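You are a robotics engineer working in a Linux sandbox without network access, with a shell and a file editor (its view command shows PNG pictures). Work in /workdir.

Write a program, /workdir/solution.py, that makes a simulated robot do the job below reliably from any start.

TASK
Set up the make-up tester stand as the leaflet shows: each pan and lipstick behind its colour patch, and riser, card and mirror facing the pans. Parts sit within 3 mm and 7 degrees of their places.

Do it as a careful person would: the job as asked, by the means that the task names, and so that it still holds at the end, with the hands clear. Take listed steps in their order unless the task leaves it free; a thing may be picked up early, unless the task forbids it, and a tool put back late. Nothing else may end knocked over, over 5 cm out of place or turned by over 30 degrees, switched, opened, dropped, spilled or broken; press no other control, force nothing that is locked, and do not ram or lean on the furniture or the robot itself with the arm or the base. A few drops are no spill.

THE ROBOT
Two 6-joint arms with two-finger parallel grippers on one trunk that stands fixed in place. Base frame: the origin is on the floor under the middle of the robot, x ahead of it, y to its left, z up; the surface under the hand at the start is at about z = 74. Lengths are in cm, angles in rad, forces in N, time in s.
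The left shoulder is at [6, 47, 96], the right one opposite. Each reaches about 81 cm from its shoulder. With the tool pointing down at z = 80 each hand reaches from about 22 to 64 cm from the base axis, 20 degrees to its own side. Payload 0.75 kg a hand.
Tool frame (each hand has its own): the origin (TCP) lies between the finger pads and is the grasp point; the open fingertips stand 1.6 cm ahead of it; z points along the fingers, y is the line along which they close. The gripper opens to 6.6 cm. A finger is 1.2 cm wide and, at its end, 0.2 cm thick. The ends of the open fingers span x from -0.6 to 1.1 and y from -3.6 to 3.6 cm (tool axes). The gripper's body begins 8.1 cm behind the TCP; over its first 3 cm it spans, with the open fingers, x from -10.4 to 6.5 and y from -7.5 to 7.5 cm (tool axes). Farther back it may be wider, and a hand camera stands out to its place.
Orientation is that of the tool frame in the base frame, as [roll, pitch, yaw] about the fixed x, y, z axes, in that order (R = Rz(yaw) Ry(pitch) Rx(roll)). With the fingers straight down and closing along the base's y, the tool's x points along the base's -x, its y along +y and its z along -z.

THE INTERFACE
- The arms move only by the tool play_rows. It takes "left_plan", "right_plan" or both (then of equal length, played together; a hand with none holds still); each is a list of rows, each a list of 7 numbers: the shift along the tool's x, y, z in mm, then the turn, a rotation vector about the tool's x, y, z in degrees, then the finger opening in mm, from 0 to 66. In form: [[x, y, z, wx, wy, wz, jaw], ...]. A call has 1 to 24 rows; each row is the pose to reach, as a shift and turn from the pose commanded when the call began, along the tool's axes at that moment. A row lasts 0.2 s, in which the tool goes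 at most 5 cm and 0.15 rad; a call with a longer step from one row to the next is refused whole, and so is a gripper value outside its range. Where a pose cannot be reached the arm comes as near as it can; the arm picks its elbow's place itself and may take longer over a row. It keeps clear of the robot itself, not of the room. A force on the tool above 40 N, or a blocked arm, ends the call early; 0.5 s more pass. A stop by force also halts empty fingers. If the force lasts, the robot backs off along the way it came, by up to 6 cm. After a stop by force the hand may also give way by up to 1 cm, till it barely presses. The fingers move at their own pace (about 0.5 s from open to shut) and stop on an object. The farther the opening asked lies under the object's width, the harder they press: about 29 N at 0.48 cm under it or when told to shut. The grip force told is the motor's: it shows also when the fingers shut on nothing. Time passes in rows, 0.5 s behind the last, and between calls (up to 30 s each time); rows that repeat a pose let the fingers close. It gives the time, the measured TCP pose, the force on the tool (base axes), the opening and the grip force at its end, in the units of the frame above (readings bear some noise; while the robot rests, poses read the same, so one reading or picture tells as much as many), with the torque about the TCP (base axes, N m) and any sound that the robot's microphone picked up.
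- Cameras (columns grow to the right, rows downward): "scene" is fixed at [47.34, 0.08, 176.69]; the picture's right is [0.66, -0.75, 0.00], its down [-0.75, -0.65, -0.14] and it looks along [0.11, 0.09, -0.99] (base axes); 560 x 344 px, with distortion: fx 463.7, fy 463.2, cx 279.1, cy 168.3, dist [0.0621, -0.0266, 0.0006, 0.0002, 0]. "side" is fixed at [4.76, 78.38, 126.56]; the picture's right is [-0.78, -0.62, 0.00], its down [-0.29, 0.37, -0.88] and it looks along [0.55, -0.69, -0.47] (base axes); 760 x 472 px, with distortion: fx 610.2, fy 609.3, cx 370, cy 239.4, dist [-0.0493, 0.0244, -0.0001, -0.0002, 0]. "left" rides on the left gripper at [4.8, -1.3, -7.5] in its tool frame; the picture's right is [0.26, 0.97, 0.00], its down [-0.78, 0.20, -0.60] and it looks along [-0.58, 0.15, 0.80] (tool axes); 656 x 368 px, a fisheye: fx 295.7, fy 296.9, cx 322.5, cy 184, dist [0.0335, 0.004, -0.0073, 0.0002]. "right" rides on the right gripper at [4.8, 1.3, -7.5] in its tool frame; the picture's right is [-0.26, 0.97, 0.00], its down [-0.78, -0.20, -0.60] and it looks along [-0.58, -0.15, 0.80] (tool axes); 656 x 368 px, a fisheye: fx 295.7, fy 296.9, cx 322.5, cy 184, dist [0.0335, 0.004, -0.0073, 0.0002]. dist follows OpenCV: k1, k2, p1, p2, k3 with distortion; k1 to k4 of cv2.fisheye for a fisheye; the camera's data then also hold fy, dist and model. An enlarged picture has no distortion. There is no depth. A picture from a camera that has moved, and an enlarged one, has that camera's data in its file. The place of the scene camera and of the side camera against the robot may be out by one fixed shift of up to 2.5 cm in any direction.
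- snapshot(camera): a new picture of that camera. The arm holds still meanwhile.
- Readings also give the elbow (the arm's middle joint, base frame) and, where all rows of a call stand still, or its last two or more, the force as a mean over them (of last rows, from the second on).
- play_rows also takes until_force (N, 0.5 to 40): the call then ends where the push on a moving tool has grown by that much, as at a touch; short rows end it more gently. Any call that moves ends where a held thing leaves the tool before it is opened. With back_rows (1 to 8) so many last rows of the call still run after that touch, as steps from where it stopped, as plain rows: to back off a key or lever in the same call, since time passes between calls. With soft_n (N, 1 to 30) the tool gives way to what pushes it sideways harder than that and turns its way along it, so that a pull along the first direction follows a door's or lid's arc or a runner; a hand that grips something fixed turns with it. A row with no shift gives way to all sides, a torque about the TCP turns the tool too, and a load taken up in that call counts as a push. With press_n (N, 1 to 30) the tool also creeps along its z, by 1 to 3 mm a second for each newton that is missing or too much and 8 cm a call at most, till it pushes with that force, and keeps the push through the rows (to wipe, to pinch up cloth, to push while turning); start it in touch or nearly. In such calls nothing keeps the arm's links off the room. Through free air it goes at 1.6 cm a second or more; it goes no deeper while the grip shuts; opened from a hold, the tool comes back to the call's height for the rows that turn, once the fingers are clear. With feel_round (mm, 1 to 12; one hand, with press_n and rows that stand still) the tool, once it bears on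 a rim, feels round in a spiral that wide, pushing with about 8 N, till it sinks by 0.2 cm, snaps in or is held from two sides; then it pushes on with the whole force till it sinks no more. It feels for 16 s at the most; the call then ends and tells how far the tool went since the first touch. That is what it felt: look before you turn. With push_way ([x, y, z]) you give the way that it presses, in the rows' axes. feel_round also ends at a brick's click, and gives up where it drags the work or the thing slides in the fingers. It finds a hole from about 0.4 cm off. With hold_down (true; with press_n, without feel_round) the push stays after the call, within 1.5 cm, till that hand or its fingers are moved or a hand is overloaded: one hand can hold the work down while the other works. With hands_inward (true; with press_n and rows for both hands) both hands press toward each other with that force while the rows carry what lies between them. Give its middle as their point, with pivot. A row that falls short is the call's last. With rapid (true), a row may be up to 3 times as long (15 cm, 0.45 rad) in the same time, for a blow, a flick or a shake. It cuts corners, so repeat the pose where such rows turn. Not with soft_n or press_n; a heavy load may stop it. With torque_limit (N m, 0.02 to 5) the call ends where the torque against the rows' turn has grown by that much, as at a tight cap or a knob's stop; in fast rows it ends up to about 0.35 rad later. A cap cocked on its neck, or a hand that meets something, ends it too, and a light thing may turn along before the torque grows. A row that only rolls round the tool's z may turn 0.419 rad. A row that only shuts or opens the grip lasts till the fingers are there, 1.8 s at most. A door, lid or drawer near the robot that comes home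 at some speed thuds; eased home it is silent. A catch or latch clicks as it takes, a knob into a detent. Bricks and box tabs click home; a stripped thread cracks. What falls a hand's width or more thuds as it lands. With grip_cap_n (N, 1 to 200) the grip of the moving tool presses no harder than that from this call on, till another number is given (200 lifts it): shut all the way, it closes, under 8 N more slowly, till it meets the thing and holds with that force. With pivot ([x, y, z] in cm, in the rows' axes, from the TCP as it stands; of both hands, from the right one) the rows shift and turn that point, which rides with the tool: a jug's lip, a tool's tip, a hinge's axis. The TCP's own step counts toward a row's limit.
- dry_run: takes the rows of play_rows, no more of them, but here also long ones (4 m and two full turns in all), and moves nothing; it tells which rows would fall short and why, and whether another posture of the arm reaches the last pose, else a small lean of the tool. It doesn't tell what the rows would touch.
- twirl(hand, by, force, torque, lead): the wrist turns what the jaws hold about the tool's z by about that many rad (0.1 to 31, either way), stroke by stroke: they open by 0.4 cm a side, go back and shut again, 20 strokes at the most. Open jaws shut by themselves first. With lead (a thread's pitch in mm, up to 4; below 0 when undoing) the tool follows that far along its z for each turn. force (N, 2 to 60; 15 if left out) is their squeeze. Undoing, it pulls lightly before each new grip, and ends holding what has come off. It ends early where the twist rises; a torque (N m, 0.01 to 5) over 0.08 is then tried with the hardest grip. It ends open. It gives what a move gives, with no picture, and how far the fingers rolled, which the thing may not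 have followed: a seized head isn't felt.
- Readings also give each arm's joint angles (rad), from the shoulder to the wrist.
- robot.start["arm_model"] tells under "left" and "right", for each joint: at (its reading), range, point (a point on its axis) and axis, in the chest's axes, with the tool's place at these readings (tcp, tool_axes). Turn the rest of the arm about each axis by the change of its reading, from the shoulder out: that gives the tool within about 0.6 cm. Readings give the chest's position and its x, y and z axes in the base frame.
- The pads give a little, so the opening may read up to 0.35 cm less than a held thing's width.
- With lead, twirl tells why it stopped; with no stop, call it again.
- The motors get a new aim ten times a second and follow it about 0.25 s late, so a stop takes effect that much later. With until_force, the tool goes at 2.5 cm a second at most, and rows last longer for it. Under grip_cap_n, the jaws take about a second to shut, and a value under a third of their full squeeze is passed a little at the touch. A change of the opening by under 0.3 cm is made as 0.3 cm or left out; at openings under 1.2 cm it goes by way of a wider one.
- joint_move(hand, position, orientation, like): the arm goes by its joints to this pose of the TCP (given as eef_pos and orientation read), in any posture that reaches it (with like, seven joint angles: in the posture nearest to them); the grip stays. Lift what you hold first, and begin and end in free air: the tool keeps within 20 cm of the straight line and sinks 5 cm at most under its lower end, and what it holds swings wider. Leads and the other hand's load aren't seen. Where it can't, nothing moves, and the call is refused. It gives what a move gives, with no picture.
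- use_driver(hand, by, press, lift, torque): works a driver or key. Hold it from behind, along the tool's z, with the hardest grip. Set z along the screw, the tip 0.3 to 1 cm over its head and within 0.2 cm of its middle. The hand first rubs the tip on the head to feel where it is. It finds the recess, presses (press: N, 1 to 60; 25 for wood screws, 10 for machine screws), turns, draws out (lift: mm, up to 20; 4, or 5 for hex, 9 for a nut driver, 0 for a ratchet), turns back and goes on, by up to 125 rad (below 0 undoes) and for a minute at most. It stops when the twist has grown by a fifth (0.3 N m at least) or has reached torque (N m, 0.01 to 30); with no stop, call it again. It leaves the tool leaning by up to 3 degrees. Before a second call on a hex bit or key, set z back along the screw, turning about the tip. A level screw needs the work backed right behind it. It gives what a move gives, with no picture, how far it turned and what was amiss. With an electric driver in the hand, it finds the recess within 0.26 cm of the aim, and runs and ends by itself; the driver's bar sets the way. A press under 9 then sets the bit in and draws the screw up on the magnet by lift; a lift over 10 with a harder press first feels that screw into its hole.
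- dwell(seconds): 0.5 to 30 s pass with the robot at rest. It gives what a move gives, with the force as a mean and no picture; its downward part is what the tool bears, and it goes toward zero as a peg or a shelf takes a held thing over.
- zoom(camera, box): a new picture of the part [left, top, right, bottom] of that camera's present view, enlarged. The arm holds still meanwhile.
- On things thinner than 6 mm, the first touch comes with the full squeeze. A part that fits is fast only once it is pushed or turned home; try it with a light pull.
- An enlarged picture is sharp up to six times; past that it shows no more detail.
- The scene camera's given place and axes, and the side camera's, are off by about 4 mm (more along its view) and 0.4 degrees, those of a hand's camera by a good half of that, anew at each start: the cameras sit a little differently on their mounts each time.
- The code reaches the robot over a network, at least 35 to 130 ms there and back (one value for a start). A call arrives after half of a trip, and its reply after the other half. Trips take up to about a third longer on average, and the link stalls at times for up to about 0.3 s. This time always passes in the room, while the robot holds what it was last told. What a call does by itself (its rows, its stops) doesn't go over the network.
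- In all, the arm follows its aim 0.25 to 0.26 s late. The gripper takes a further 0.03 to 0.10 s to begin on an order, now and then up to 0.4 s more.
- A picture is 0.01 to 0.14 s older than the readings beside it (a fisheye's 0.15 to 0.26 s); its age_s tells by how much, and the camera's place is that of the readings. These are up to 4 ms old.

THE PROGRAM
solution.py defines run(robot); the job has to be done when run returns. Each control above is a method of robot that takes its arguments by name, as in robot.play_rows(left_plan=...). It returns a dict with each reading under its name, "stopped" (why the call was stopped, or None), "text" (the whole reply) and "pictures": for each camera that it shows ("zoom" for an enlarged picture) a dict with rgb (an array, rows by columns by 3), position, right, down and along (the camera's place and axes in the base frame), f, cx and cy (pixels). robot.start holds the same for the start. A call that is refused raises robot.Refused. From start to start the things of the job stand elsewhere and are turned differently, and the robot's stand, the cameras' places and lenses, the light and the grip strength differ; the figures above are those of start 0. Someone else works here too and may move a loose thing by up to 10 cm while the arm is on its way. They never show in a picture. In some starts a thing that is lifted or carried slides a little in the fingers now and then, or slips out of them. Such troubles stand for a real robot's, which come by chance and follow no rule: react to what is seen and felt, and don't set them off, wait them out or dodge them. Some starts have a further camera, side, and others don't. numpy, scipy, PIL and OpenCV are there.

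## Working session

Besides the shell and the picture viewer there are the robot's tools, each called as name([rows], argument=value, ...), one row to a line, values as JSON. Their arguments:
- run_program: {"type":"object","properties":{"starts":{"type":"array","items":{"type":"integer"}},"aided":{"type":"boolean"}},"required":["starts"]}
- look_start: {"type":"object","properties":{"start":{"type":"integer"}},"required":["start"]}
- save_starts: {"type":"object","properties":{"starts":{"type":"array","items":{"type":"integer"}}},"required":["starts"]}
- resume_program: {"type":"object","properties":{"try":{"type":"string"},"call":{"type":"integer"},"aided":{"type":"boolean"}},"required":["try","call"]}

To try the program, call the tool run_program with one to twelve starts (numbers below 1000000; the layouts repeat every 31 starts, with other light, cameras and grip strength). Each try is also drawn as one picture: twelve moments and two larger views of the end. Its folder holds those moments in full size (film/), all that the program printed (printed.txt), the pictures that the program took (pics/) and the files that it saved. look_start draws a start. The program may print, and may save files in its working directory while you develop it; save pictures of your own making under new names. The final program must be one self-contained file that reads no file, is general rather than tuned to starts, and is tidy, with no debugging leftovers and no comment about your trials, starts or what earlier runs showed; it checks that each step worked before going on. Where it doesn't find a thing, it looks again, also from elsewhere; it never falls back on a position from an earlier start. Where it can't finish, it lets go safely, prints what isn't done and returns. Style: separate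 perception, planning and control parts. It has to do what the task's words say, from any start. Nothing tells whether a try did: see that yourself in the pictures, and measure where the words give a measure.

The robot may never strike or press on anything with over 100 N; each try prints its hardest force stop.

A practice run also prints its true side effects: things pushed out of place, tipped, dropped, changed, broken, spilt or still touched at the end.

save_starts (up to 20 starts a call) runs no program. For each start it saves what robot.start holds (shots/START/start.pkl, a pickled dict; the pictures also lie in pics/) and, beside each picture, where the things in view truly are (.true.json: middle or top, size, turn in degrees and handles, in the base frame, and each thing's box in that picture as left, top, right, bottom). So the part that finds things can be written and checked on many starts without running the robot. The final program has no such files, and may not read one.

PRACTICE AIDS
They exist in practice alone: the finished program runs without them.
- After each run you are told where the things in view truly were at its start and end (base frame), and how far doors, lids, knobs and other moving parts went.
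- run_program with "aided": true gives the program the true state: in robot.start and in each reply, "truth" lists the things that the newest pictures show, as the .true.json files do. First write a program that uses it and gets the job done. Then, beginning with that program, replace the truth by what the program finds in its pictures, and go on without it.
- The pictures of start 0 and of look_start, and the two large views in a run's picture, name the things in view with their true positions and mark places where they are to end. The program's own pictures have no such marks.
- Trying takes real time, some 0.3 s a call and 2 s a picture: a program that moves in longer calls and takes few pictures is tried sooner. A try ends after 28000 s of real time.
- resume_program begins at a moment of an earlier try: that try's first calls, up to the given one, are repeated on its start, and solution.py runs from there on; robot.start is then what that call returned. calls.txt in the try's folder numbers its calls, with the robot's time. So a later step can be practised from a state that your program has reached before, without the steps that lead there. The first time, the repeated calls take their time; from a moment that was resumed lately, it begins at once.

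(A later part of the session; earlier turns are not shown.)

```bash
cd /workdir && cat src/p25_things.py src/p40_kinematics.py src/p45_calibration.py src/p60_control.py
```

```text
class Thing:
    """Something in the room. It lies at offset from its parent: another thing, an arm, or None for the world."""

    def __init__(self, name, shape, period=360, parent=None, offset=None):
        self.name, self.shape, self.period = name, shape, period
        self.parent, self.offset = parent, offset
        self.doubt, self.yaws = 0.2, np.arange(0, period, 15 if shape.radius < 5 else 7.5)
        self.confirmed, self.sought, self.front_evidence, self.lost_at = False, False, 0.0, None

    @property
    def pose(self):
        if self.parent is None:
            return self.offset
        return None if self.parent.pose is None else self.parent.pose @ self.offset

    def put(self, pose, parent=None):
        self.parent, self.offset = parent, pose if parent is None else inverse(parent.pose) @ pose

    def lose(self):
        self.lost_at, self.parent, self.offset, self.sought = self.place, None, None, False

    @property
    def place(self):
        """Where it is, or was last known to be."""
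        return self.root.lost_at if self.pose is None else self.pose[:3, 3]

    @property
    def root(self):
        """The thing that stands on the table and bears this one."""
        return self.parent.root if isinstance(self.parent, Thing) else self

    @property
    def spread(self):
        """How far it may lie from where it is known, in its own axes."""
        doubt, lean = max(self.doubt, self.root.doubt), 0 if self.parent is None else 1.5
        turn = math.degrees(doubt / max(self.shape.radius, 3)) * (self.period > 45)
        return spread(doubt, doubt, 0.05 * lean, lean, lean, turn)

    @property
    def turns(self):
        """The turns after which it looks the same."""
        return [turned('z', yaw) for yaw in range(0, 360, self.period)]


@dataclass(eq=False)
class Seat:
    """A place for a part: a pose in the axes of host, or of the world if that is None, sunk in by depth.

    slant tells by how many degrees the part is meant to lean there, within the play of its hole.
    """
    host: Thing
    offset: np.ndarray
    depth: float = 0.0
    slant: float = 0.0

    @property
    def pose(self):
        return self.offset if self.host is None else self.host.pose @ self.offset

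    def turned(self, turn):
        return Seat(self.host, self.offset @ turn, self.depth)

    def slanted(self, degrees):
        return Seat(self.host, self.offset @ turned('x', degrees), self.depth, abs(degrees))

    def raised(self, height):
        """The part's pose when drawn up by height: along its own axis out of a hole, straight up off a top."""
        return self.pose @ shifted(z=height) if self.depth else shifted(z=height) @ self.pose


@dataclass(eq=False)
class Grasp:
    """A pose of the tool in a part's axes, and the part's width there.

    A part beyond an upright grasp is approached with a lean (degrees about its x) and tipped toward the robot.
    """
    pose: np.ndarray
    width: float
    cost: float
    lean: float = 0.0

    def entry(self):
        """The tool's pose in the axes of the part before that is tipped."""
        return turned_about(carry(self.pose, FINGERTIP), 'x', self.lean) @ self.pose

    def tipping(self):
        return turned_about((0, -2 * np.sign(self.lean), -0.6), 'x', 0.62 * self.lean)


def grasp_at(tip, heading, tilt, width, cost):
    """The fingertips at tip, closing across heading and pointing along it by tilt from straight down."""
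    pose = shifted(*tip) @ turned('z', heading) @ turned('y', 180 - tilt) @ shifted(*-FINGERTIP)
    return Grasp(pose, width, cost)


def low_grasps(height, width, tilts, best_tilt, headings=(0,)):
    """Grasps on a part's upright axis with the fingers' lowest corner at height."""
    return [grasp_at((0, 0, height + 0.5 * abs(math.sin(math.radians(tilt)))), heading, tilt, width,
                     abs(tilt - best_tilt) / 40 + 0.5 * (tilt < 0)) for heading in headings for tilt in tilts]


def card_grasps():
    upright = [grasp_at((x, 0, z), heading, tilt, 0.3, abs(x) / 12 + (11.5 - z) / 10 + abs(tilt) / 120)
               for x in (-4.5, -2.5, 0, 2.5, 4.5) for z in (11.5, 9) for heading in (0, 180) for tilt in range(-90, 91, 15)]
    return upright + [Grasp(grasp.pose, grasp.width, grasp.cost + 0.5 + abs(lean) / 15, lean)
                      for grasp in upright if carry(grasp.pose, FINGERTIP)[2] > 11 and grasp.pose[2, 2] < -0.6
                      for lean in range(-42, 43, 7) if lean]


def mirror_grasps():
    on_stem = [grasp_at((0, 0, z), heading, tilt, 0.8, abs(tilt - 45) / 60 + abs(z - 5) / 5)
               for z in (4, 5, 6) for heading in (0, 90, 180, 270) for tilt in (-75, -60, -45, *range(35, 90, 7))]
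    on_disc = [grasp_at(carry(turned('z', heading) @ turned('y', -tilt), (0, 0, 0.8)) + (0, 0, 9.9), heading, tilt,
                        0.65, 0.5 + abs(tilt) / 120) for heading in (0, 180) for tilt in range(-90, 91, 15)]
    return on_stem + on_disc


def brush_grasps(width):
    return [grasp_at((0, 0, z), 0, tilt, width, abs(tilt - 40) / 60 + abs(z - 5) / 6 + 0.5 * (tilt < 0))
            for z in (4, 5, 6, 7.3) for tilt in (-60, -45, *range(30, 80, 6))]


class Part(Thing):
    """A thing that belongs at the seat home. One that cannot stand alone waits at the seat stand."""

    def __init__(self, name, shape, period, grasps, home, stand=None):
        super().__init__(name, shape, period, *((stand.host, stand.offset) if stand else ()))
        self.grasps, self.home, self.stand = grasps, home, stand
        self.slants, self.failed, self.done = (0,), set(), False

    @property
    def seat(self):
        """Where it rests now."""
        depth = max([seat.depth for seat in (self.home, self.stand) if seat and seat.host is self.parent], default=0)
        return Seat(self.parent, self.offset, depth)


class Scene:
    """All things of the job, with the parts in the leaflet's order."""

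    def __init__(self):
        base, leaflet = Thing('base', base_shape()), Thing('leaflet', leaflet_shape())
        holder, foot = Thing('holder', holder_shape()), Thing('foot', foot_shape())
        pans = [Part(f'{colour} pan', pan_shape(colour), 90, low_grasps(0.62, 2.67, range(-25, 41, 5), 15),
                     Seat(base, shifted(x, y, PLATE_TOP - 0.5), 0.5))
                for y, colours in PAN_ROWS for x, colour in reversed(list(zip(COLUMNS, colours)))]
        riser = Part('riser', riser_shape(), 360, low_grasps(1.0, 3.4, range(-45, 46, 5), 10, (0, 180)),
                     Seat(base, shifted(*RISER_AT, PLATE_TOP), 0.8))
        card = Part('card', card_shape(), 360, card_grasps(), Seat(base, shifted(*SLOT_AT, PLATE_TOP), 1.4),
                    Seat(foot, shifted(0, 0, 0.6), 1.8))
        lipsticks = [Part(f'{colour} lipstick', lipstick_shape(colour), 90, low_grasps(2.3, 1.86, range(-40, 61, 5), 25),
                          Seat(riser, shifted(x - RISER_AT[0], 0, 1.38), 1.4))
                     for x, colour in reversed(list(zip(COLUMNS, LIPSTICK_ROW)))]
        mirror = Part('mirror', mirror_shape(), 360, mirror_grasps(), Seat(base, shifted(*SOCKET_AT, PLATE_TOP), 1.97),
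                      Seat(holder, shifted(4.7, 0, 0.4), 2.6))
        brushes = [Part('big brush', big_brush_shape(), 18, brush_grasps(1.2),
                        Seat(base, shifted(*BIG_TUBE_AT, PLATE_TOP), 2.6), Seat(holder, shifted(-5.5, 0, 0.4), 2.6)),
                   Part('slim brush', slim_brush_shape(), 18, brush_grasps(0.76),
                        Seat(base, shifted(*SMALL_TUBE_AT, PLATE_TOP), 2.6), Seat(holder, shifted(-1.0, 0, 0.4), 2.6))]
        base.doubt, leaflet.yaws, card.slants = 0, np.arange(-105, -74, 5), range(-9, 10, 3)
        self.base, self.leaflet, self.trodden = base, leaflet, {}
        self.parts = [*pans, riser, card, *lipsticks, mirror, *brushes]
        self.things = [base, leaflet, holder, foot, *self.parts]

    @property
    def missing(self):
        return [thing for thing in self.things if thing.parent is None and thing.pose is None]

    def settle(self, thing, pose):
        """Notes that a thing stands on the table at pose, and so that there is table under it."""
        thing.put(pose)
        thing.doubt, thing.confirmed = 0.6 * (thing is not self.base), thing in (self.base, self.leaflet)
        for one in (thing, *self.load(thing)):
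            one.front_evidence = 0.0
        self.trodden[thing] = carry(pose, thing.shape.solids[0].points)[:, :2]

    def load(self, thing):
        """All things that sit in this one."""
        return [one for child in self.things if child.parent is thing for one in (child, *self.load(child))]

    def assembly(self, thing):
        """The shape of a thing together with all that sits in it."""
        solids, marks = list(thing.shape.solids), list(thing.shape.marks)
        for child in self.things:
            if child.parent is thing:
                inner = self.assembly(child)
                solids += [solid.moved(child.offset) for solid in inner.solids]
                marks += [mark.moved(child.offset) for mark in inner.marks]
        return thing.shape if len(solids) == len(thing.shape.solids) else Shape(solids, marks)

    def standing(self, without=()):
        """The things whose place is known and that no hand holds."""
        return [thing for thing in self.things if thing not in without and thing.pose is not None and thing.root.parent is None]

    def bodies(self, without=()):
        return [(thing.shape, thing.pose) for thing in self.standing(without)]


# ---------------------------------------------------------------------------
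# Kinematics
# ---------------------------------------------------------------------------

JOINTS = [0, 1, 3, 4, 5, 6]


def about_y(angle):
    cos, sin = math.cos(angle), math.sin(angle)
    return np.array([[cos, 0, sin], [0, 1, 0], [-sin, 0, cos]])


def about_z(angle):
    cos, sin = math.cos(angle), math.sin(angle)
    return np.array([[cos, -sin, 0], [sin, cos, 0], [0, 0, 1]])


class Chain:
    """An arm's links. Its joints are waist, shoulder, elbow, forearm roll, wrist bend and wrist roll."""

    def __init__(self, model, chest):
        at = np.array(model['at'])[JOINTS]
        _, self.shoulder, elbow, _, wrist, _ = np.array(model['point'])[JOINTS] + chest
        self.side = np.sign(model['axis'][0][2])
        ahead, _, up = about_z(self.side * at[0]).T @ (elbow - self.shoulder)
        self.upper, self.crook = math.hypot(ahead, up), math.atan2(ahead, up) - at[1]
        self.forearm, self.hand = length(wrist - elbow), length(np.add(model['tcp'], chest) - wrist)
        self.limits = np.array(model['range'])[JOINTS] + (0.12, -0.12)
        self.limits[2, 0], self.limits[4, 0] = self.crook + 0.3, 0.15

    def frames(self, joints):
        """The poses of the forearm, at the wrist, and of the tool."""
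        waist = about_z(self.side * joints[0])
        forearm = waist @ about_y(joints[1] + joints[2]) @ about_z(self.side * joints[3])
        tool = forearm @ about_y(joints[4]) @ about_z(self.side * joints[5])
        wrist = self.shoulder + self.upper * waist @ about_y(joints[1] + self.crook)[:, 2] + self.forearm * forearm[:, 2]
        return rigid(forearm, wrist), rigid(tool, wrist + self.hand * tool[:, 2])

    def tool(self, joints):
        return self.frames(joints)[1]

    def jacobian(self, joints):
        """The tool's shift and turn, in its own axes, for a step of each joint."""
        back = inverse(self.tool(joints))
        return np.column_stack([six_of(back @ self.tool(joints + 1e-5 * step)) / 1e-5 for step in np.eye(6)])

    def solve(self, pose):
        """The joints that bring the tool to pose, or as near to it as the stretched arm comes."""
        x, y, z = pose[:3, 3] - self.hand * pose[:3, 2] - self.shoulder
        heading = math.atan2(y, x)
        cos = (x * x + y * y + z * z - self.upper ** 2 - self.forearm ** 2) / (2 * self.upper * self.forearm)
        bend = math.acos(min(max(cos, -1), 1))
        lean = math.atan2(math.hypot(x, y), z) - math.atan2(self.forearm * math.sin(bend),
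                                                            self.upper + self.forearm * math.cos(bend))
        wrist = (about_z(heading) @ about_y(lean + bend)).T @ pose[:3, :3]
        return np.array([self.side * heading, lean - self.crook, bend + self.crook,
                         self.side * math.atan2(wrist[1, 2], wrist[0, 2]), math.acos(min(max(wrist[2, 2], -1), 1)),
                         self.side * math.atan2(wrist[2, 1], -wrist[2, 0])])

    def room(self, joints):
        """How far the joints keep within their limits, in rad; below 0 outside them."""
        return min((joints - self.limits[:, 0]).min(), (self.limits[:, 1] - joints).min())

    def travel(self, start, end):
        """About how far the fastest point of the hand goes between two postures."""
        step = six_of(inverse(self.tool(start)) @ self.tool(end))
        return max(length(step[:3]) + 12 * length(step[3:]), 12 * np.abs(end - start).max())


class Calibration:
    """Where the tool truly is at given joint readings, as learnt from the hand's pictures.

    The state holds an offset for each joint, a shift of the whole arm, and a rest that holds near one posture only.
    """
    LASTING = np.r_[0.02, 0.012, 0.012, 0.045, 0.045, 0.045, 1.8, 1.8, 1.0]
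    PASSING = np.repeat([0.13, 0.005], 3)

    def __init__(self, chain, joints):
        self.chain, self.posture = chain, joints
        self.state, self.covariance = np.zeros(15), np.diag(np.r_[self.LASTING, self.PASSING] ** 2)

    def frames(self, joints):
        forearm, tool = self.chain.frames(joints + self.state[:6])
        shift = shifted(*self.state[6:9])
        return shift @ forearm, shift @ tool @ twist(self.state[9:])

    def solve(self, pose):
        return self.chain.solve(shifted(*-self.state[6:9]) @ pose @ inverse(twist(self.state[9:]))) - self.state[:6]

    def move_to(self, joints):
        """Forgets as much of the rest as no longer holds at these joints."""
        keep = 0.95 * math.exp(-length(joints - self.posture))
        fading = np.r_[np.ones(9), np.full(6, keep)]
        self.posture, self.state = joints, self.state * fading
        self.covariance *= np.outer(fading, fading)
        self.covariance[9:, 9:] += (1 - keep ** 2) * np.diag(self.PASSING ** 2)

    def spread(self):
        """How far the tool may be off, in its own axes."""
        shift = np.vstack([self.frames(self.posture)[1][:3, :3].T, np.zeros((3, 3))])
        slopes = np.hstack([self.chain.jacobian(self.posture + self.state[:6]), shift, np.eye(6)])
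        return slopes @ np.linalg.cholesky(self.covariance)

    def learn(self, steps, covariance, tool):
        """Takes in a fit that went by steps along the columns of spread() and found the tool there."""
        root = np.linalg.cholesky(self.covariance)
        self.state, self.covariance = self.state + root @ steps, root @ covariance @ root.T
        self.state[9:] = 0
        self.state[9:] = six_of(inverse(self.frames(self.posture)[1]) @ tool)

    def learn_pose(self, tool):
        """Takes in a rough measurement of the tool's pose."""
        sizes = np.repeat([0.3, 0.01], 3)
        slopes, miss = self.spread() / sizes[:, None], six_of(inverse(self.frames(self.posture)[1]) @ tool) / sizes
        covariance = np.linalg.inv(slopes.T @ slopes + np.eye(15))
        self.learn(covariance @ slopes.T @ miss, covariance, tool)


class DeadBand:
    """How far the aim of each soft joint has to lead it: by a sag, and by a slack toward the way it goes."""
    SAG = np.array([0, -0.022, -0.0075, 0, 0, 0])
    SLACK = np.array([0.003, 0.020, 0.0085, 0.004, 0.0055, 0.0045])
    TREMOR = np.repeat([0.04, 0.0022], 3)

    def __init__(self):
        self.slack = self.SLACK.copy()
        self.covariance = np.diag(np.r_[self.SLACK, 0.3 * self.SLACK] ** 2)

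    def lead(self, ways):
        return self.SAG + ways * self.slack

    def blur(self, travel):
        """Sag and slack change with the posture."""
        self.covariance += min(travel, 1.5) * np.diag(np.r_[0.8 * self.SLACK, 0.12 * self.SLACK] ** 2)

    def learn(self, ways, shortfall, jacobian):
        """Takes in by how much the joints missed their goal; gives how far their aims truly lay behind."""
        moved = ways != 0
        slopes = np.hstack([np.eye(6), np.diag(ways)])[moved]
        tremor = np.linalg.solve(jacobian, np.diag(self.TREMOR))[moved]
        noise = tremor @ tremor.T + np.diag((0.0005 + 0.05 * self.SLACK[moved]) ** 2)
        gain = self.covariance @ slopes.T @ np.linalg.inv(slopes @ self.covariance @ slopes.T + noise)
        change = gain @ shortfall[moved]
        self.covariance -= gain @ slopes @ self.covariance
        self.slack = np.clip(self.slack + change[6:], 0.3 * self.SLACK, 2.5 * self.SLACK)
        return change[:6]


# ---------------------------------------------------------------------------
# Control
# ---------------------------------------------------------------------------

WIDE_BOX = [100, 0, 550, 200]
STILL = 0.0005


class Trouble(Exception):
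    """A step did not work out."""


def eased(count):
    share = np.arange(1, count + 1) / count
    return share - 0.6 * np.sin(2 * np.pi * share) / (2 * np.pi)


class Arm:
    """One arm with its hand and camera. aim is the posture whose pose was commanded last."""

    def __init__(self, robot, name):
        self.robot, self.name = robot, name
        self.chain = Chain(robot.start['arm_model'][name], robot.start['chest position'])
        self.read(robot.start)
        self.calibration, self.band = Calibration(self.chain, self.joints), DeadBand()
        self.aim, self.ways, self.jaw = self.joints, np.zeros(6), 6.6
        self.load = self.grasp = None
        self.mount = mount_from_fingers(self.zoom(WIDE_BOX), self.chain.tool(self.joints), round(self.width, 1))

    def read(self, reply):
        """Takes the joints from the readings, refined by the finer reading of the tool's place."""
        joints = np.array(reply[f'{self.name}_joint angles'])[JOINTS]
        slope = self.chain.jacobian(joints)[:3]
        miss = carry(inverse(self.chain.tool(joints)), reply[f'{self.name}_eef_pos'])
        self.joints = joints + np.linalg.solve(slope.T @ slope + 400 * np.eye(6), slope.T @ miss)
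        self.width = reply[f'{self.name}_gripper_width']

    @property
    def pose(self):
        return self.calibration.frames(self.joints)[1]

    def bodies(self, loaded=True):
        """The forearm, the hand and, if loaded, what it holds."""
        forearm, tool = self.calibration.frames(self.joints)
        fingers = finger_shape(round(self.grasp.width if self.load else self.width, 1))
        bodies = [(FOREARM, forearm), (palm_shape(self.chain.side), tool), (fingers, tool)]
        return [*bodies, (self.load.shape, self.load.pose)] if self.load and loaded else bodies

    def zoom(self, box):
        return self.robot.zoom(camera=self.name, box=box)['pictures']['zoom']

    def view(self, points=None):
        """A new view from the hand's camera: a wide one, or one of these points."""
        self.calibration.move_to(self.joints)
        camera = self.pose @ self.mount
        plain = self.robot.start['pictures'][self.name]
        view = View(self.zoom(WIDE_BOX if points is None else box_around(plain, carry(inverse(camera), points))))
        view.pose = camera
        return view

    def play(self, aims, **options):
        """Commands these postures in turn."""
        postures, last = [], self.aim
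        for aim in aims:
            step = six_of(inverse(self.chain.tool(last)) @ self.chain.tool(aim))
            postures += list(np.linspace(last, aim, int(max(length(step[:3]) / 4.3, length(step[3:]) / 0.13)) + 2)[1:])
            last = aim
        for first in range(0, len(postures), 24):
            batch, back = postures[first:first + 24], inverse(self.chain.tool(self.aim))
            steps = [six_of(back @ self.chain.tool(aim)) for aim in batch]
            rows = [np.r_[10 * step[:3], np.degrees(step[3:]), 10 * self.jaw].round(4).tolist() for step in steps]
            reply = self.robot.play_rows(**{f'{self.name}_plan': rows}, **options)
            self.read(reply)
            self.aim = batch[-1]
            if reply['stopped']:
                self.aim, self.ways = self.joints, np.zeros(6)
                self.band.blur(2)
            if self.load and self.jaw == 0 and self.width < 0.4 * self.grasp.width:
                part, self.load = self.load, None
                part.lose()
                raise Trouble(f'the {part.name} slipped out of the fingers')
            if reply['stopped']:
                raise Trouble(f"the {self.name} arm was stopped: {reply['stopped']}")

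    def follow(self, path, free=True):
        """Leads the joints along a path of postures. In free air it learns from where they come to rest."""
        start, last, ways, aims = self.joints, self.joints, np.zeros(6), []
        for posture in path:
            moving = np.abs(posture - last) > STILL
            ways = np.where(moving, np.sign(posture - last), ways)
            if not aims and (ways != self.ways).any():
                aims.append(last + self.band.lead(0.9 * ways))
            last = np.where(moving, posture, last)
            aims.append(last + self.band.lead(ways))
        self.ways = ways
        self.band.blur(length(last - start))
        self.play(aims + aims[-1:])
        if free:
            self.aim = self.aim - self.band.learn(ways, last - self.joints, self.chain.jacobian(self.joints))

    def sweep(self, corners):
        """Goes through these postures at an even pace, starting and ending gently."""
        corners = np.array([self.joints, *corners])
        marks = np.cumsum([0, *(self.chain.travel(*pair) + 1e-3 for pair in zip(corners, corners[1:]))])
        at = marks[-1] * eased(int(marks[-1] / 2.5) + 3)
        self.follow(np.column_stack([np.interp(at, marks, column) for column in corners.T]))

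    def straight(self, pose, pace=1.2, free=True):
        """Takes the tool to pose in a straight line, by about pace a row."""
        start = self.pose
        step = six_of(inverse(start) @ pose)
        count = int((length(step[:3]) + 12 * length(step[3:])) / pace) + 2
        self.follow([self.calibration.solve(between(start, pose, share)) for share in eased(count)], free)

    def home_in(self, pose, within, tries=3, tip=FINGERTIP):
        """Takes the tool to pose and corrects till the readings have it within this distance, on the level."""
        for _ in range(tries):
            self.straight(pose)
            miss = carry(self.pose, tip) - carry(pose, tip)
            if length(miss * (1, 1, 0.4)) < within:
                break

    def set_jaw(self, opening, **options):
        self.jaw = min(opening, 6.6)
        self.play([self.aim] * 3, **options)

    def let_go(self, opening, back=STANDOFF):
        """Opens the fingers and draws them back."""
        self.load = None
        self.set_jaw(opening)
        self.straight(self.pose @ shifted(z=-back))
```

```bash
cd /workdir && cat src/p30_vision.py src/p35_survey.py src/p38_look.py
```

```text
# ---------------------------------------------------------------------------
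# Perception: pictures, and fitting known shapes to their edges
# ---------------------------------------------------------------------------

PALETTE = np.array([rgb for rgb, _, _ in COLOURS.values()], np.float32)
SHADES = np.array([shades for _, *shades in COLOURS.values()], np.float32)


def colour_misfit(pixels, colour):
    """How unlike each pixel is to any shade of the colour with this index; about 1 at the limit."""
    rgb, shades = PALETTE[colour], SHADES[colour]
    shade = np.clip((pixels * rgb).sum(-1) / (rgb * rgb).sum(-1), shades[..., 0], shades[..., 1])
    return length(pixels - shade[..., None] * rgb) / (0.025 + 0.07 * length(pixels))


def likeness(pixels, colour):
    return 1 / (1 + (colour_misfit(pixels, colour) / 1.3) ** 4)


def balance(rgb):
    """The gains that give the table its known colour or, if too little of it shows, make white things white."""
    pixels = cv2.blur(rgb.astype(np.float32), (5, 5))[::3, ::3].reshape(-1, 3)
    red, green, blue = pixels.T
    table = (green > 1.22 * red) & (blue > 1.17 * red) & (green > 35) & (np.abs(green - blue) < 0.16 * green)
    if table.mean() < 0.04:
        return 1 / np.maximum(np.median(pixels[pixels.min(1) >= np.percentile(pixels.min(1), 70)], axis=0), 1)
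    lit = pixels[table & (green >= np.percentile(green[table], 30))]
    return PALETTE[COLOUR_INDEX['table']] / np.median(lit, axis=0)


def camera_pose(picture):
    axes = np.column_stack([picture['right'], picture['down'], picture['along']])
    return rigid(Rotation.from_matrix(axes).as_matrix(), picture['position'])


def box_around(picture, points):
    """The part of a camera's plain picture that holds the points, which are given in the camera's axes."""
    slant = np.arctan2(length(points[:, :2]), points[:, 2])
    radius = slant if picture.get('model') == 'fisheye' else np.tan(slant)
    pixels = unit(points[:, :2]) * radius[:, None] * picture['f'] + (picture['cx'], picture['cy'])
    size = np.array(picture['rgb'].shape[1::-1])
    return [*np.clip(pixels.min(0), 0, size - 40).astype(int).tolist(), *np.clip(pixels.max(0), 40, size).astype(int).tolist()]


class View:
    """An enlarged picture, free of distortion; pose leads from the camera's axes to the world's."""

    def __init__(self, picture):
        self.pose = camera_pose(picture)
        self.focal, self.centre = picture['f'], np.array([picture['cx'], picture['cy']])
        self.size = np.array(picture['rgb'].shape[1::-1])
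        self.image = cv2.GaussianBlur((picture['rgb'] * balance(picture['rgb'])).astype(np.float32), (0, 0), 1.0)
        self.maps, self.mapped = np.zeros((len(COLOURS), *(self.size[::-1] + 1) // 2 + 2), np.float32), set()

    def lens(self, points):
        """Pixels of points given in the camera's axes."""
        return points[..., :2] / np.maximum(points[..., 2:], 1e-3) * self.focal + self.centre

    def pixels(self, points):
        return self.lens(carry(inverse(self.pose), points))

    def shows(self, pixels, margin=3):
        return ((pixels >= margin) & (pixels < self.size - margin)).all(-1)

    def resolves(self, points, size):
        """Whether a thing of this radius at each of the points is near enough to be told from others."""
        return self.focal / length(points - self.pose[:3, 3]) > (5.4 if size < 10 else 2)

    def sample(self, pixels):
        """The colours at an array of pixels."""
        flat = pixels.reshape(-1, 2).astype(np.float32)
        padded = np.resize(flat, (len(flat) // 1024 + 1, 1024, 2)) if len(flat) else np.zeros((1, 1, 2), np.float32)
        values = cv2.remap(self.image, padded, None, cv2.INTER_LINEAR, borderMode=cv2.BORDER_REPLICATE)
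        return values.reshape(-1, 3)[:len(flat)].reshape(*pixels.shape[:-1], 3)

    def has(self, points, colour):
        """How well the picture has the colour with this index at each of the points, from 0 to 1."""
        for one in set(np.ravel(colour)) - self.mapped:
            self.maps[one, 1:-1, 1:-1] = likeness(self.image[::2, ::2], one)
            self.mapped.add(one)
        cells = np.clip(self.pixels(points) / 2 + 1.5, 0, np.array(self.maps.shape[:0:-1]) - 1).astype(int)
        return self.maps[colour, cells[..., 1], cells[..., 0]]


def cast(origin, rays, bodies):
    """Depth and colour of what each ray meets among bodies, which lists (shape, pose)."""
    depth, colour = np.full(len(rays), np.inf), np.full(len(rays), -1)
    for shape, pose in bodies:
        hit, its_colour = shape.first_hit(carry(inverse(pose), origin), rays @ pose[:3, :3])
        nearer = hit < depth
        depth[nearer], colour[nearer] = hit[nearer], its_colour[nearer]
    return depth, colour


@dataclass
class Outline:
    """The points of a shape's edges that a view should show, in the shape's own axes."""
    points: np.ndarray
    outward: np.ndarray
    ways: np.ndarray
    inner: np.ndarray
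    outer: np.ndarray


def visible_outline(view, shape, pose, others):
    """The shape's silhouette, the borders of its marks, and the creases between its lit tops and its darker sides."""
    eye = carry(inverse(pose), view.pose[:3, 3])
    sight = unit(shape.edge_points - eye)
    first, second = (sight * shape.first).sum(1), (sight * shape.second).sum(1)
    printed, rise = shape.outer >= 0, (shape.first - shape.second) @ pose[2, :3]
    crease = ~printed & (np.maximum(first, second) < -0.2) & (np.abs(rise) > 0.8) & (shape.inner != COLOUR_INDEX['black'])
    away = np.where(crease[:, None], np.sign(rise)[:, None] * (shape.second - shape.first),
                    shape.second + ~printed[:, None] * shape.first)
    chosen = np.where(printed, first < -0.15, crease | (first * second < 0))
    chosen &= view.shows(view.pixels(carry(pose, shape.edge_points)))
    chosen &= np.abs((sight * shape.edge_ways).sum(1)) < 0.95
    points, ways, sight = shape.edge_points[chosen], shape.edge_ways[chosen], sight[chosen]
    outward = unit(np.cross(ways, sight))
    outward *= np.sign((outward * away[chosen]).sum(1))[:, None]
    reach = length(points - eye)
    rays = [unit(sight + side * outward * 1.5 / view.focal) @ pose[:3, :3].T for side in (0, 1, -1)]
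    depth, colour = cast(view.pose[:3, 3], np.vstack(rays), [(shape, pose), *others])
    depth, colour = depth.reshape(3, -1), colour.reshape(3, -1)
    inner, outer = np.where(colour[2] < 0, shape.inner[chosen], colour[2]), colour[1]
    keep = (depth[0] > reach - 0.06) & (depth[1:] > reach * (1 - 10 / view.focal) - 0.3).all(0)
    keep &= crease[chosen] | (inner != outer)
    return Outline(points[keep], outward[keep], ways[keep], inner[keep], outer[keep])


def find_edges(view, outline, pose, search):
    """Looks across the outline for the step from its inner to its outer colour.

    Gives the pixels found, the normals there and a weight from 0 to 1 for each.
    """
    start, ahead, beside = (view.pixels(carry(pose, outline.points + 0.01 * step))
                            for step in (0, outline.ways, outline.outward))
    way = unit(ahead - start)
    normal = way[:, ::-1] * (1, -1)
    normal *= np.sign((normal * (beside - start)).sum(1))[:, None]
    steps = np.arange(-search - 4, search + 5)
    line = start[:, None] + steps[:, None] * normal[:, None]
    profile = np.mean([view.sample(line + side * way[:, None]) for side in (-1.5, 0, 1.5)], axis=0)
    inside = (profile[:, :-8] + profile[:, 1:-7] + profile[:, 2:-6]) / 3
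    outside = (profile[:, 8:] + profile[:, 7:-1] + profile[:, 6:-2]) / 3
    step = outside - inside
    slope = ((profile[:, 5:-3] - profile[:, 3:-5]) * unit(step)).sum(-1)
    inner, outer = outline.inner[:, None], outline.outer[:, None]
    fits_inner, fits_outer = colour_misfit(inside, inner), colour_misfit(outside, outer)
    contrast = length(step) / (0.1 + 0.1 * length(inside + outside))
    sameness = np.where(inner == outer, 15 * (length(outside) / (length(inside) + 0.01) - 0.82),
                        3 * (fits_inner - colour_misfit(outside, inner)) + 1.5)
    score = (np.minimum(contrast, 1) / (1 + (fits_inner / 1.6) ** 4) / (1 + np.exp(np.clip(sameness, -30, 30)))
             * np.where(outer >= 0, 0.35 + 0.65 / (1 + (fits_outer / 1.6) ** 4), 0.6))
    peak = np.zeros_like(slope, bool)
    peak[:, 1:-1] = (slope[:, 1:-1] >= slope[:, :-2]) & (slope[:, 1:-1] > slope[:, 2:])
    score *= peak * view.shows(line[:, 4:-4])
    best = np.argmax(score * np.exp(-0.5 * (steps[4:-4] / search) ** 2), axis=1).clip(1, 2 * search - 1)
    rows = np.arange(len(best))
    before, at, after = (slope[rows, best + side] for side in (-1, 0, 1))
    fraction = np.clip(0.5 * (before - after) / np.minimum(before - 2 * at + after, -1e-6), -0.5, 0.5)
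    return start + (steps[4:-4][best] + fraction)[:, None] * normal, normal, score[rows, best]


def filling(view, shape, pose, others):
    """The share of a shape that the view should show, and how well the picture has its colours there."""
    points, eye = carry(pose, shape.fillers), view.pose[:3, 3]
    rays = unit(points - eye)
    depth, colour = cast(eye, rays, [(shape, pose)])
    seen = view.shows(view.pixels(points)) & (cast(eye, rays, others)[0] > depth)
    plain = seen & (colour != COLOUR_INDEX['glass'])
    return seen.mean(), view.has(points[plain], colour[plain]).sum() / max(plain.sum(), 1)


def print_match(view, shape, pose, others):
    """How much more the shape's marks look like print than like their ground, from -1 to 1; 0 if none shows."""
    eye, votes = view.pose[:3, 3], []
    for mark in shape.marks:
        points = carry(pose, 0.5 * mark.points + 0.5 * mark.points.mean(0))
        rays = unit(points - eye)
        seen = (rays @ pose[:3, :3] @ mark.normal < -0.25) & (cast(eye, rays, others)[0] > length(points - eye))
        votes += list(seen * (view.has(points, COLOUR_INDEX[mark.colour]) - view.has(points, COLOUR_INDEX[mark.ground])))
    return np.mean(votes)


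def spread(x=0.0, y=0.0, z=0.0, rx=0.0, ry=0.0, rz=0.0):
    """How far a pose may be off: columns of shifts (cm) and turns (given in degrees)."""
    sizes = np.r_[x, y, z, np.radians([rx, ry, rz])]
    return np.diag(sizes)[:, sizes > 0]


def moved_spread(columns, frame):
    """A spread given in the axes of frame, in the axes in which frame itself is given."""
    turn = frame[:3, :3] @ columns[3:]
    return np.vstack([frame[:3, :3] @ columns[:3] + np.cross(frame[:3, 3], turn.T).T, turn])


@dataclass
class Fit:
    """A shape's pose, free within spread (its own axes), and how well the pictures bear it out.

    Of the seen points of its outline, share lie on a matching edge. Of its body, shown should be in
    the pictures; fill tells how well the colour matches there.
    """
    shape: Shape
    pose: np.ndarray
    spread: np.ndarray = field(default_factory=spread)
    seen: int = 0
    share: float = 0.0
    shown: float = 0.0
    fill: float = 0.0

    @property
    def in_view(self):
        return self.shown > 0.55 or self.shown > 0.3 and self.seen > 250

    @property
    def convincing(self):
        return self.seen >= 40 and self.share > 0.56 and self.fill > 0.55

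    @property
    def gone(self):
        return self.seen >= 40 and self.share < 0.3 and self.share + self.fill < 0.5

    @property
    def good(self):
        return self.seen >= 20 and self.share > 0.45 and self.fill > 0.25


def fit_shapes(views, fits, others=(), riders=(), camera_spread=None, searches=(10, 6, 3, 3)):
    """Moves the shapes, and the first view's camera within camera_spread (its own axes), onto the pictures' edges.

    others are bodies that stand in the world, riders are bodies given in that camera's axes.
    Gives how far the camera went along the columns of camera_spread, and the covariance of that.
    """
    def around(fit):
        return [*others, *((shape, views[0].pose @ pose) for shape, pose in riders),
                *((other.shape, other.pose) for other in fits if other is not fit)]

    spreads = [spread() if camera_spread is None else camera_spread, *(fit.spread for fit in fits)]
    bounds = np.cumsum([0, *(columns.shape[1] for columns in spreads)])
    slots = [slice(*pair) for pair in zip(bounds, bounds[1:])]
    origins, state = [views[0].pose, *(fit.pose for fit in fits)], np.zeros(bounds[-1])
    for search in searches:
        found = []
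        for view, (index, fit) in itertools.product(views, enumerate(fits, 1)):
            outline = visible_outline(view, fit.shape, fit.pose, around(fit))
            found.append((view, index, fit, outline.points, *find_edges(view, outline, fit.pose, search)))
        for tolerance in np.geomspace(0.8 * search, max(0.3 * search, 0.8), 4):
            information, pull, matches = np.eye(len(state)), -state, [[] for _ in spreads]
            for view, index, fit, points, pixels, normal, weight in found:
                to_camera = inverse(view.pose) @ fit.pose
                seen = carry(to_camera, points)
                miss = ((pixels - view.lens(seen)) * normal).sum(1)
                slope = np.column_stack([normal, -(normal * seen[:, :2]).sum(1) / seen[:, 2]]) * view.focal / seen[:, 2:]
                own_slope = slope @ to_camera[:3, :3]
                jacobian = np.zeros((len(points), len(state)))
                if view is views[0]:
                    jacobian[:, slots[0]] = -np.hstack([slope, np.cross(seen, slope)]) @ spreads[0]
                jacobian[:, slots[index]] = np.hstack([own_slope, np.cross(points, own_slope)]) @ spreads[index]
                trust = weight / (1 + (miss / tolerance) ** 2) ** 2 / (1.2 * tolerance) ** 2
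                information += jacobian.T @ (trust[:, None] * jacobian)
                pull += jacobian.T @ (trust * miss)
                matches[index].extend((weight > 0.2) & (np.abs(miss) < 1.6))
            state += np.linalg.solve(information, pull)
            for moving, origin, columns, slot in zip((views[0], *fits), origins, spreads, slots):
                moving.pose = origin @ twist(columns @ state[slot])
    for fit, matched in zip(fits, matches[1:]):
        shown, fill = np.transpose([filling(view, fit.shape, fit.pose, around(fit)) for view in views])
        fit.seen, fit.share = len(matched), sum(matched) / max(len(matched), 1)
        fit.shown, fit.fill = shown.max(), np.average(fill, weights=shown + 1e-6)
    return state[slots[0]], np.linalg.inv(information)[slots[0], slots[0]]


WORK_AREA = np.array([(x, y, z) for x in (24, 84) for y in (-36, 60) for z in (TABLE_Z, TABLE_Z + 8)])


def ring_round(footprint, count=32):
    """Points on the table a little way round a footprint, and the outward direction at each."""
    rim = ConvexHull(np.vstack([footprint + step for step in circle(0.7, 8)]))
    rim = rim.points[np.r_[rim.vertices, rim.vertices[0]]]
    along = np.r_[0, np.cumsum(length(np.diff(rim, axis=0)))]
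    ring = np.column_stack([np.interp(np.linspace(0, along[-1], count + 1), along, column) for column in (*rim.T, 0 * along)])
    return (ring[1:] + ring[:-1]) / 2, np.cross(unit(np.diff(ring, axis=0)), (0, 0, 1))


def guesses(view, shape, rest, yaws, others):
    """The poses on the table, in the attitude rest, at which the picture best shows the shape's colours with table around."""
    rest = shifted(*-carry(rest, shape.solids[0].points.mean(0))[:2]) @ rest
    footprint, fillers, eye = carry(rest, shape.solids[0].points), carry(rest, shape.fillers[:40]), view.pose[:3, 3]
    size, (ring, outward) = length(footprint[:, :2]).max(), ring_round(footprint[:, :2])
    frames = [turned('z', yaw) for yaw in yaws]
    far_eye = -60 * view.pose[:3, :3] @ unit(np.r_[view.size / 2 - view.centre, view.focal]) + (0, 0, 30)
    colours = np.array([cast(far_eye, unit(carry(frame, fillers) - far_eye), [(shape, frame @ rest)])[1] for frame in frames])

    step = 0.5 if size < 3 else 1.0
    grid = np.mgrid[WORK_AREA[0, 0]:WORK_AREA[-1, 0]:step, WORK_AREA[0, 1]:WORK_AREA[-1, 1]:step].reshape(2, -1).T
    places = np.column_stack([grid, np.full(len(grid), TABLE_Z)])
    places = places[view.resolves(places, size)]
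    chief = np.flatnonzero(np.bincount(colours.ravel()) > 0.1 * colours.size)
    likely = np.zeros(len(places), bool)
    for height in np.percentile(fillers[:, 2], (40,) if size < 3 else (15, 50, 90)):
        points = places + (0, 0, height)
        coloured = np.flatnonzero(np.max([view.has(points, colour) for colour in chief], axis=0) > 0.4)
        likely[coloured] |= cast(eye, unit(points[coloured] - eye), others)[0] > length(points[coloured] - eye)
    places, scores, poses = places[likely], [], []
    edges = np.random.default_rng(0).choice(np.flatnonzero(shape.outer < 0), 100)
    first, second = (normals[edges] @ rest[:3, :3].T for normals in (shape.first, shape.second))
    halo = carry(rest, shape.edge_points[edges]) + 0.5 * (first + second)
    for frame, expected in zip(frames, colours):
        toward = unit(eye - places) @ frame[:3, :3]
        facing, rim = toward @ outward.T > -0.1, (toward @ first.T) * (toward @ second.T) < 0
        bare = view.has(places[:, None] + carry(frame, ring), COLOUR_INDEX['table'])
        spill = view.has(places[:, None] + carry(frame, halo), np.bincount(expected).argmax())
        scores.append(view.has(places[:, None] + carry(frame, fillers), expected).mean(1) ** 2
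                      * (0.3 + (bare * facing).sum(1) / facing.sum(1)) * (1 - (spill * rim).sum(1) / (rim.sum(1) + 1)) ** 2)
    scores = np.array(scores)
    while len(poses) < 4 + size ** 2 / 20 and scores.max(initial=0) > 0.06:
        turn, place = np.unravel_index(np.argmax(scores), scores.shape)
        poses.append(shifted(*places[place]) @ frames[turn] @ rest)
        scores[np.ix_(np.abs(wrapped(yaws - yaws[turn])) < (95 if size < 3 else 25), length(places - places[place]) < 1.2 + 0.08 * size)] = 0
    return poses


def stands_free(view, fit, others):
    """Whether the picture shows the bare table round the foot of a fitted shape."""
    outline = visible_outline(view, fit.shape, fit.pose, others)
    points = carry(fit.pose, outline.points + 0.6 * outline.outward)
    low = (points[:, 2] < TABLE_Z + 3.2) & (outline.outer == COLOUR_INDEX['table'])
    return view.has(points[low], COLOUR_INDEX['table']).sum() > 0.6 * low.sum()


def merit(fit):
    return fit.fill * (fit.share - 0.35) * fit.seen ** 0.3


def search(view, scene, thing, riders=(), camera_spread=None):
    """The best fit of a thing, with all that sits in it, anywhere on the table that the view shows; or None.

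    With camera_spread the view's pose is refined along with it.
    """
    def tried(pose):
        fit, view.pose = Fit(shape, pose, moved_spread(spread(1.5, 1.5, rz=15), rigid(pose[:3, :3].T))), start
        fit_shapes([view], [fit], [TABLE, *bodies], riders, camera_spread,
                   (12, 7, 4, 3) if shape.radius < 5 else (24, 14, 8, 4, 3))
        return fit, view.pose

    shape, bodies, start = scene.assembly(thing), scene.bodies([thing, *scene.load(thing)]), view.pose
    hiding = [*bodies, *((rider, start @ pose) for rider, pose in riders)]
    found = [tried(pose) for pose in guesses(view, shape, np.eye(4), thing.yaws, hiding)]
    best = max((fit for fit, _ in found), key=merit, default=None)
    if best and shape.radius > 7 and 0.35 < best.share < 0.85:
        found += [tried(best.pose @ shifted(x=slide * shape.radius)) for slide in (-0.45, -0.3, -0.15, 0.15, 0.3, 0.45)]
    for fit, view.pose in sorted(found, key=lambda entry: -merit(entry[0])):
        if fit.convincing and fit.in_view and stands_free(view, fit, [TABLE, *hiding]) \
                and all(gap_between(shape, fit.pose, *body) > -0.4 for body in bodies):
            return fit
    view.pose = start
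    return None


def search_all(view, scene, riders=()):
    """Notes every missing thing that the view shows: the larger first, and among equals the most convincing."""
    for size in sorted({round(thing.shape.radius) for thing in scene.missing}, reverse=True):
        fits = {thing: fit for thing in scene.missing
                if round(thing.shape.radius) == size and (fit := search(view, scene, thing, riders))}
        for thing in sorted(fits, key=lambda thing: -merit(fits[thing])):
            clashes = any(gap_between(thing.shape, fits[thing].pose, *body) < -0.4 for body in scene.bodies())
            fit = search(view, scene, thing, riders) if clashes else fits[thing]
            if fit:
                scene.settle(thing, fit.pose)


def mount_from_fingers(picture, told_tool, opening):
    """The pose of a hand's camera in the axes of its fingers, from their outline in its picture."""
    view = View(picture)
    view.pose = inverse(told_tool) @ view.pose
    fit_shapes([view], [Fit(finger_shape(opening), np.eye(4))], camera_spread=spread(0.2, 0.2, 0.3, 0.2, 0.2, 0.2),
               searches=(16, 10, 6, 3, 3))
    return view.pose


def riders_of(arm):
    """The arm's hand and load in the axes of its camera."""
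    to_camera = inverse(arm.pose @ arm.mount)
    return [(shape, to_camera @ pose) for shape, pose in arm.bodies()]


def camera_play(arm):
    return moved_spread(arm.calibration.spread(), inverse(arm.mount))


def in_sight(view, thing):
    points = carry(inverse(view.pose) @ thing.pose, thing.shape.fillers)
    return (view.shows(view.lens(points)) & (points[:, 2] > 1)).any()


def anchor(view, arm, scene):
    """Finds the base in the arm's view, however far off the arm's readings are, and calibrates the arm on it."""
    base = scene.base
    fit = search(view, scene, base, riders_of(arm), camera_play(arm))
    if fit is None:
        return False
    if base.pose is None:
        scene.settle(base, fit.pose)
    if abs(wrapped(yaw_of(fit.pose) - yaw_of(base.pose))) > 90:
        base.put(base.pose @ turned('z', 180))
    arm.calibration.learn_pose(base.pose @ inverse(fit.pose) @ view.pose @ inverse(arm.mount))
    view.pose = arm.pose @ arm.mount
    return True


def align(view, arm, scene, others=(), searches=(14, 8, 4, 3)):
    """Brings the arm's calibration and all standing things in its view up to date; gives the fit of each."""
    fits = {thing: Fit(thing.shape, thing.pose, thing.spread) for thing in scene.standing() if in_sight(view, thing)}
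    steps, covariance = fit_shapes([view], list(fits.values()), [TABLE, *others], riders_of(arm), camera_play(arm), searches)
    base = fits.get(scene.base)
    if any(fit.good for fit in fits.values()) and not (base and base.seen > 80 and not base.good):
        arm.calibration.learn(steps, covariance, view.pose @ inverse(arm.mount))
        for thing, fit in fits.items():
            if fit.good and not getattr(thing, 'done', False):
                thing.put(fit.pose, thing.parent)
                thing.doubt = min(thing.doubt, 0.3)
    view.pose = arm.pose @ arm.mount
    for thing, fit in fits.items():
        if thing.parent is None and fit.in_view and view.resolves(fit.pose[:3, 3], thing.shape.radius):
            thing.confirmed |= fit.convincing
            if fit.gone or not thing.confirmed:
                thing.lose()
    return fits


def check_fronts(view, scene, things, others):
    """Gathers evidence on which way the things face that look alike from both sides but for their print."""
    for thing in things:
        if thing.shape.marks and thing in scene.standing() and not thing.done:
            around = [*scene.bodies([thing]), *others]
            thing.front_evidence += (print_match(view, thing.shape, thing.pose, around)
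                                     - print_match(view, thing.shape, thing.pose @ turned('z', 180), around))
            if thing.front_evidence < -0.2:
                thing.offset, thing.front_evidence = thing.offset @ turned('z', 180), -thing.front_evidence


def fit_part(views, part, play, others):
    """Finds a part that may be off by play, given in its own axes, in views whose poses are known.

    Where it does not show there, it is sought farther off.
    """
    fits = []
    for step in (np.zeros(6), *(sign * 3.5 * column for column in play.T for sign in (1, -1))):
        fits.append(Fit(part.shape, part.pose @ twist(step), play))
        fit_shapes(views, fits[-1:], [TABLE, *others], searches=(22, 12, 6, 3, 3))
        if fits[-1].share > 0.6:
            break
    fit = max(fits, key=lambda one: merit(one) + 0.1 * (one is fits[0]))
    if fit.good:
        part.put(fit.pose, part.parent)
    return fit


def play_in_fingers(part):
    """How far a held part may have slid since it was last seen, in its own axes."""
    return moved_spread(spread(0.2, 0.04, 0.2, 0.7, 3, 0.7), inverse(part.offset) @ shifted(*FINGERTIP))
```

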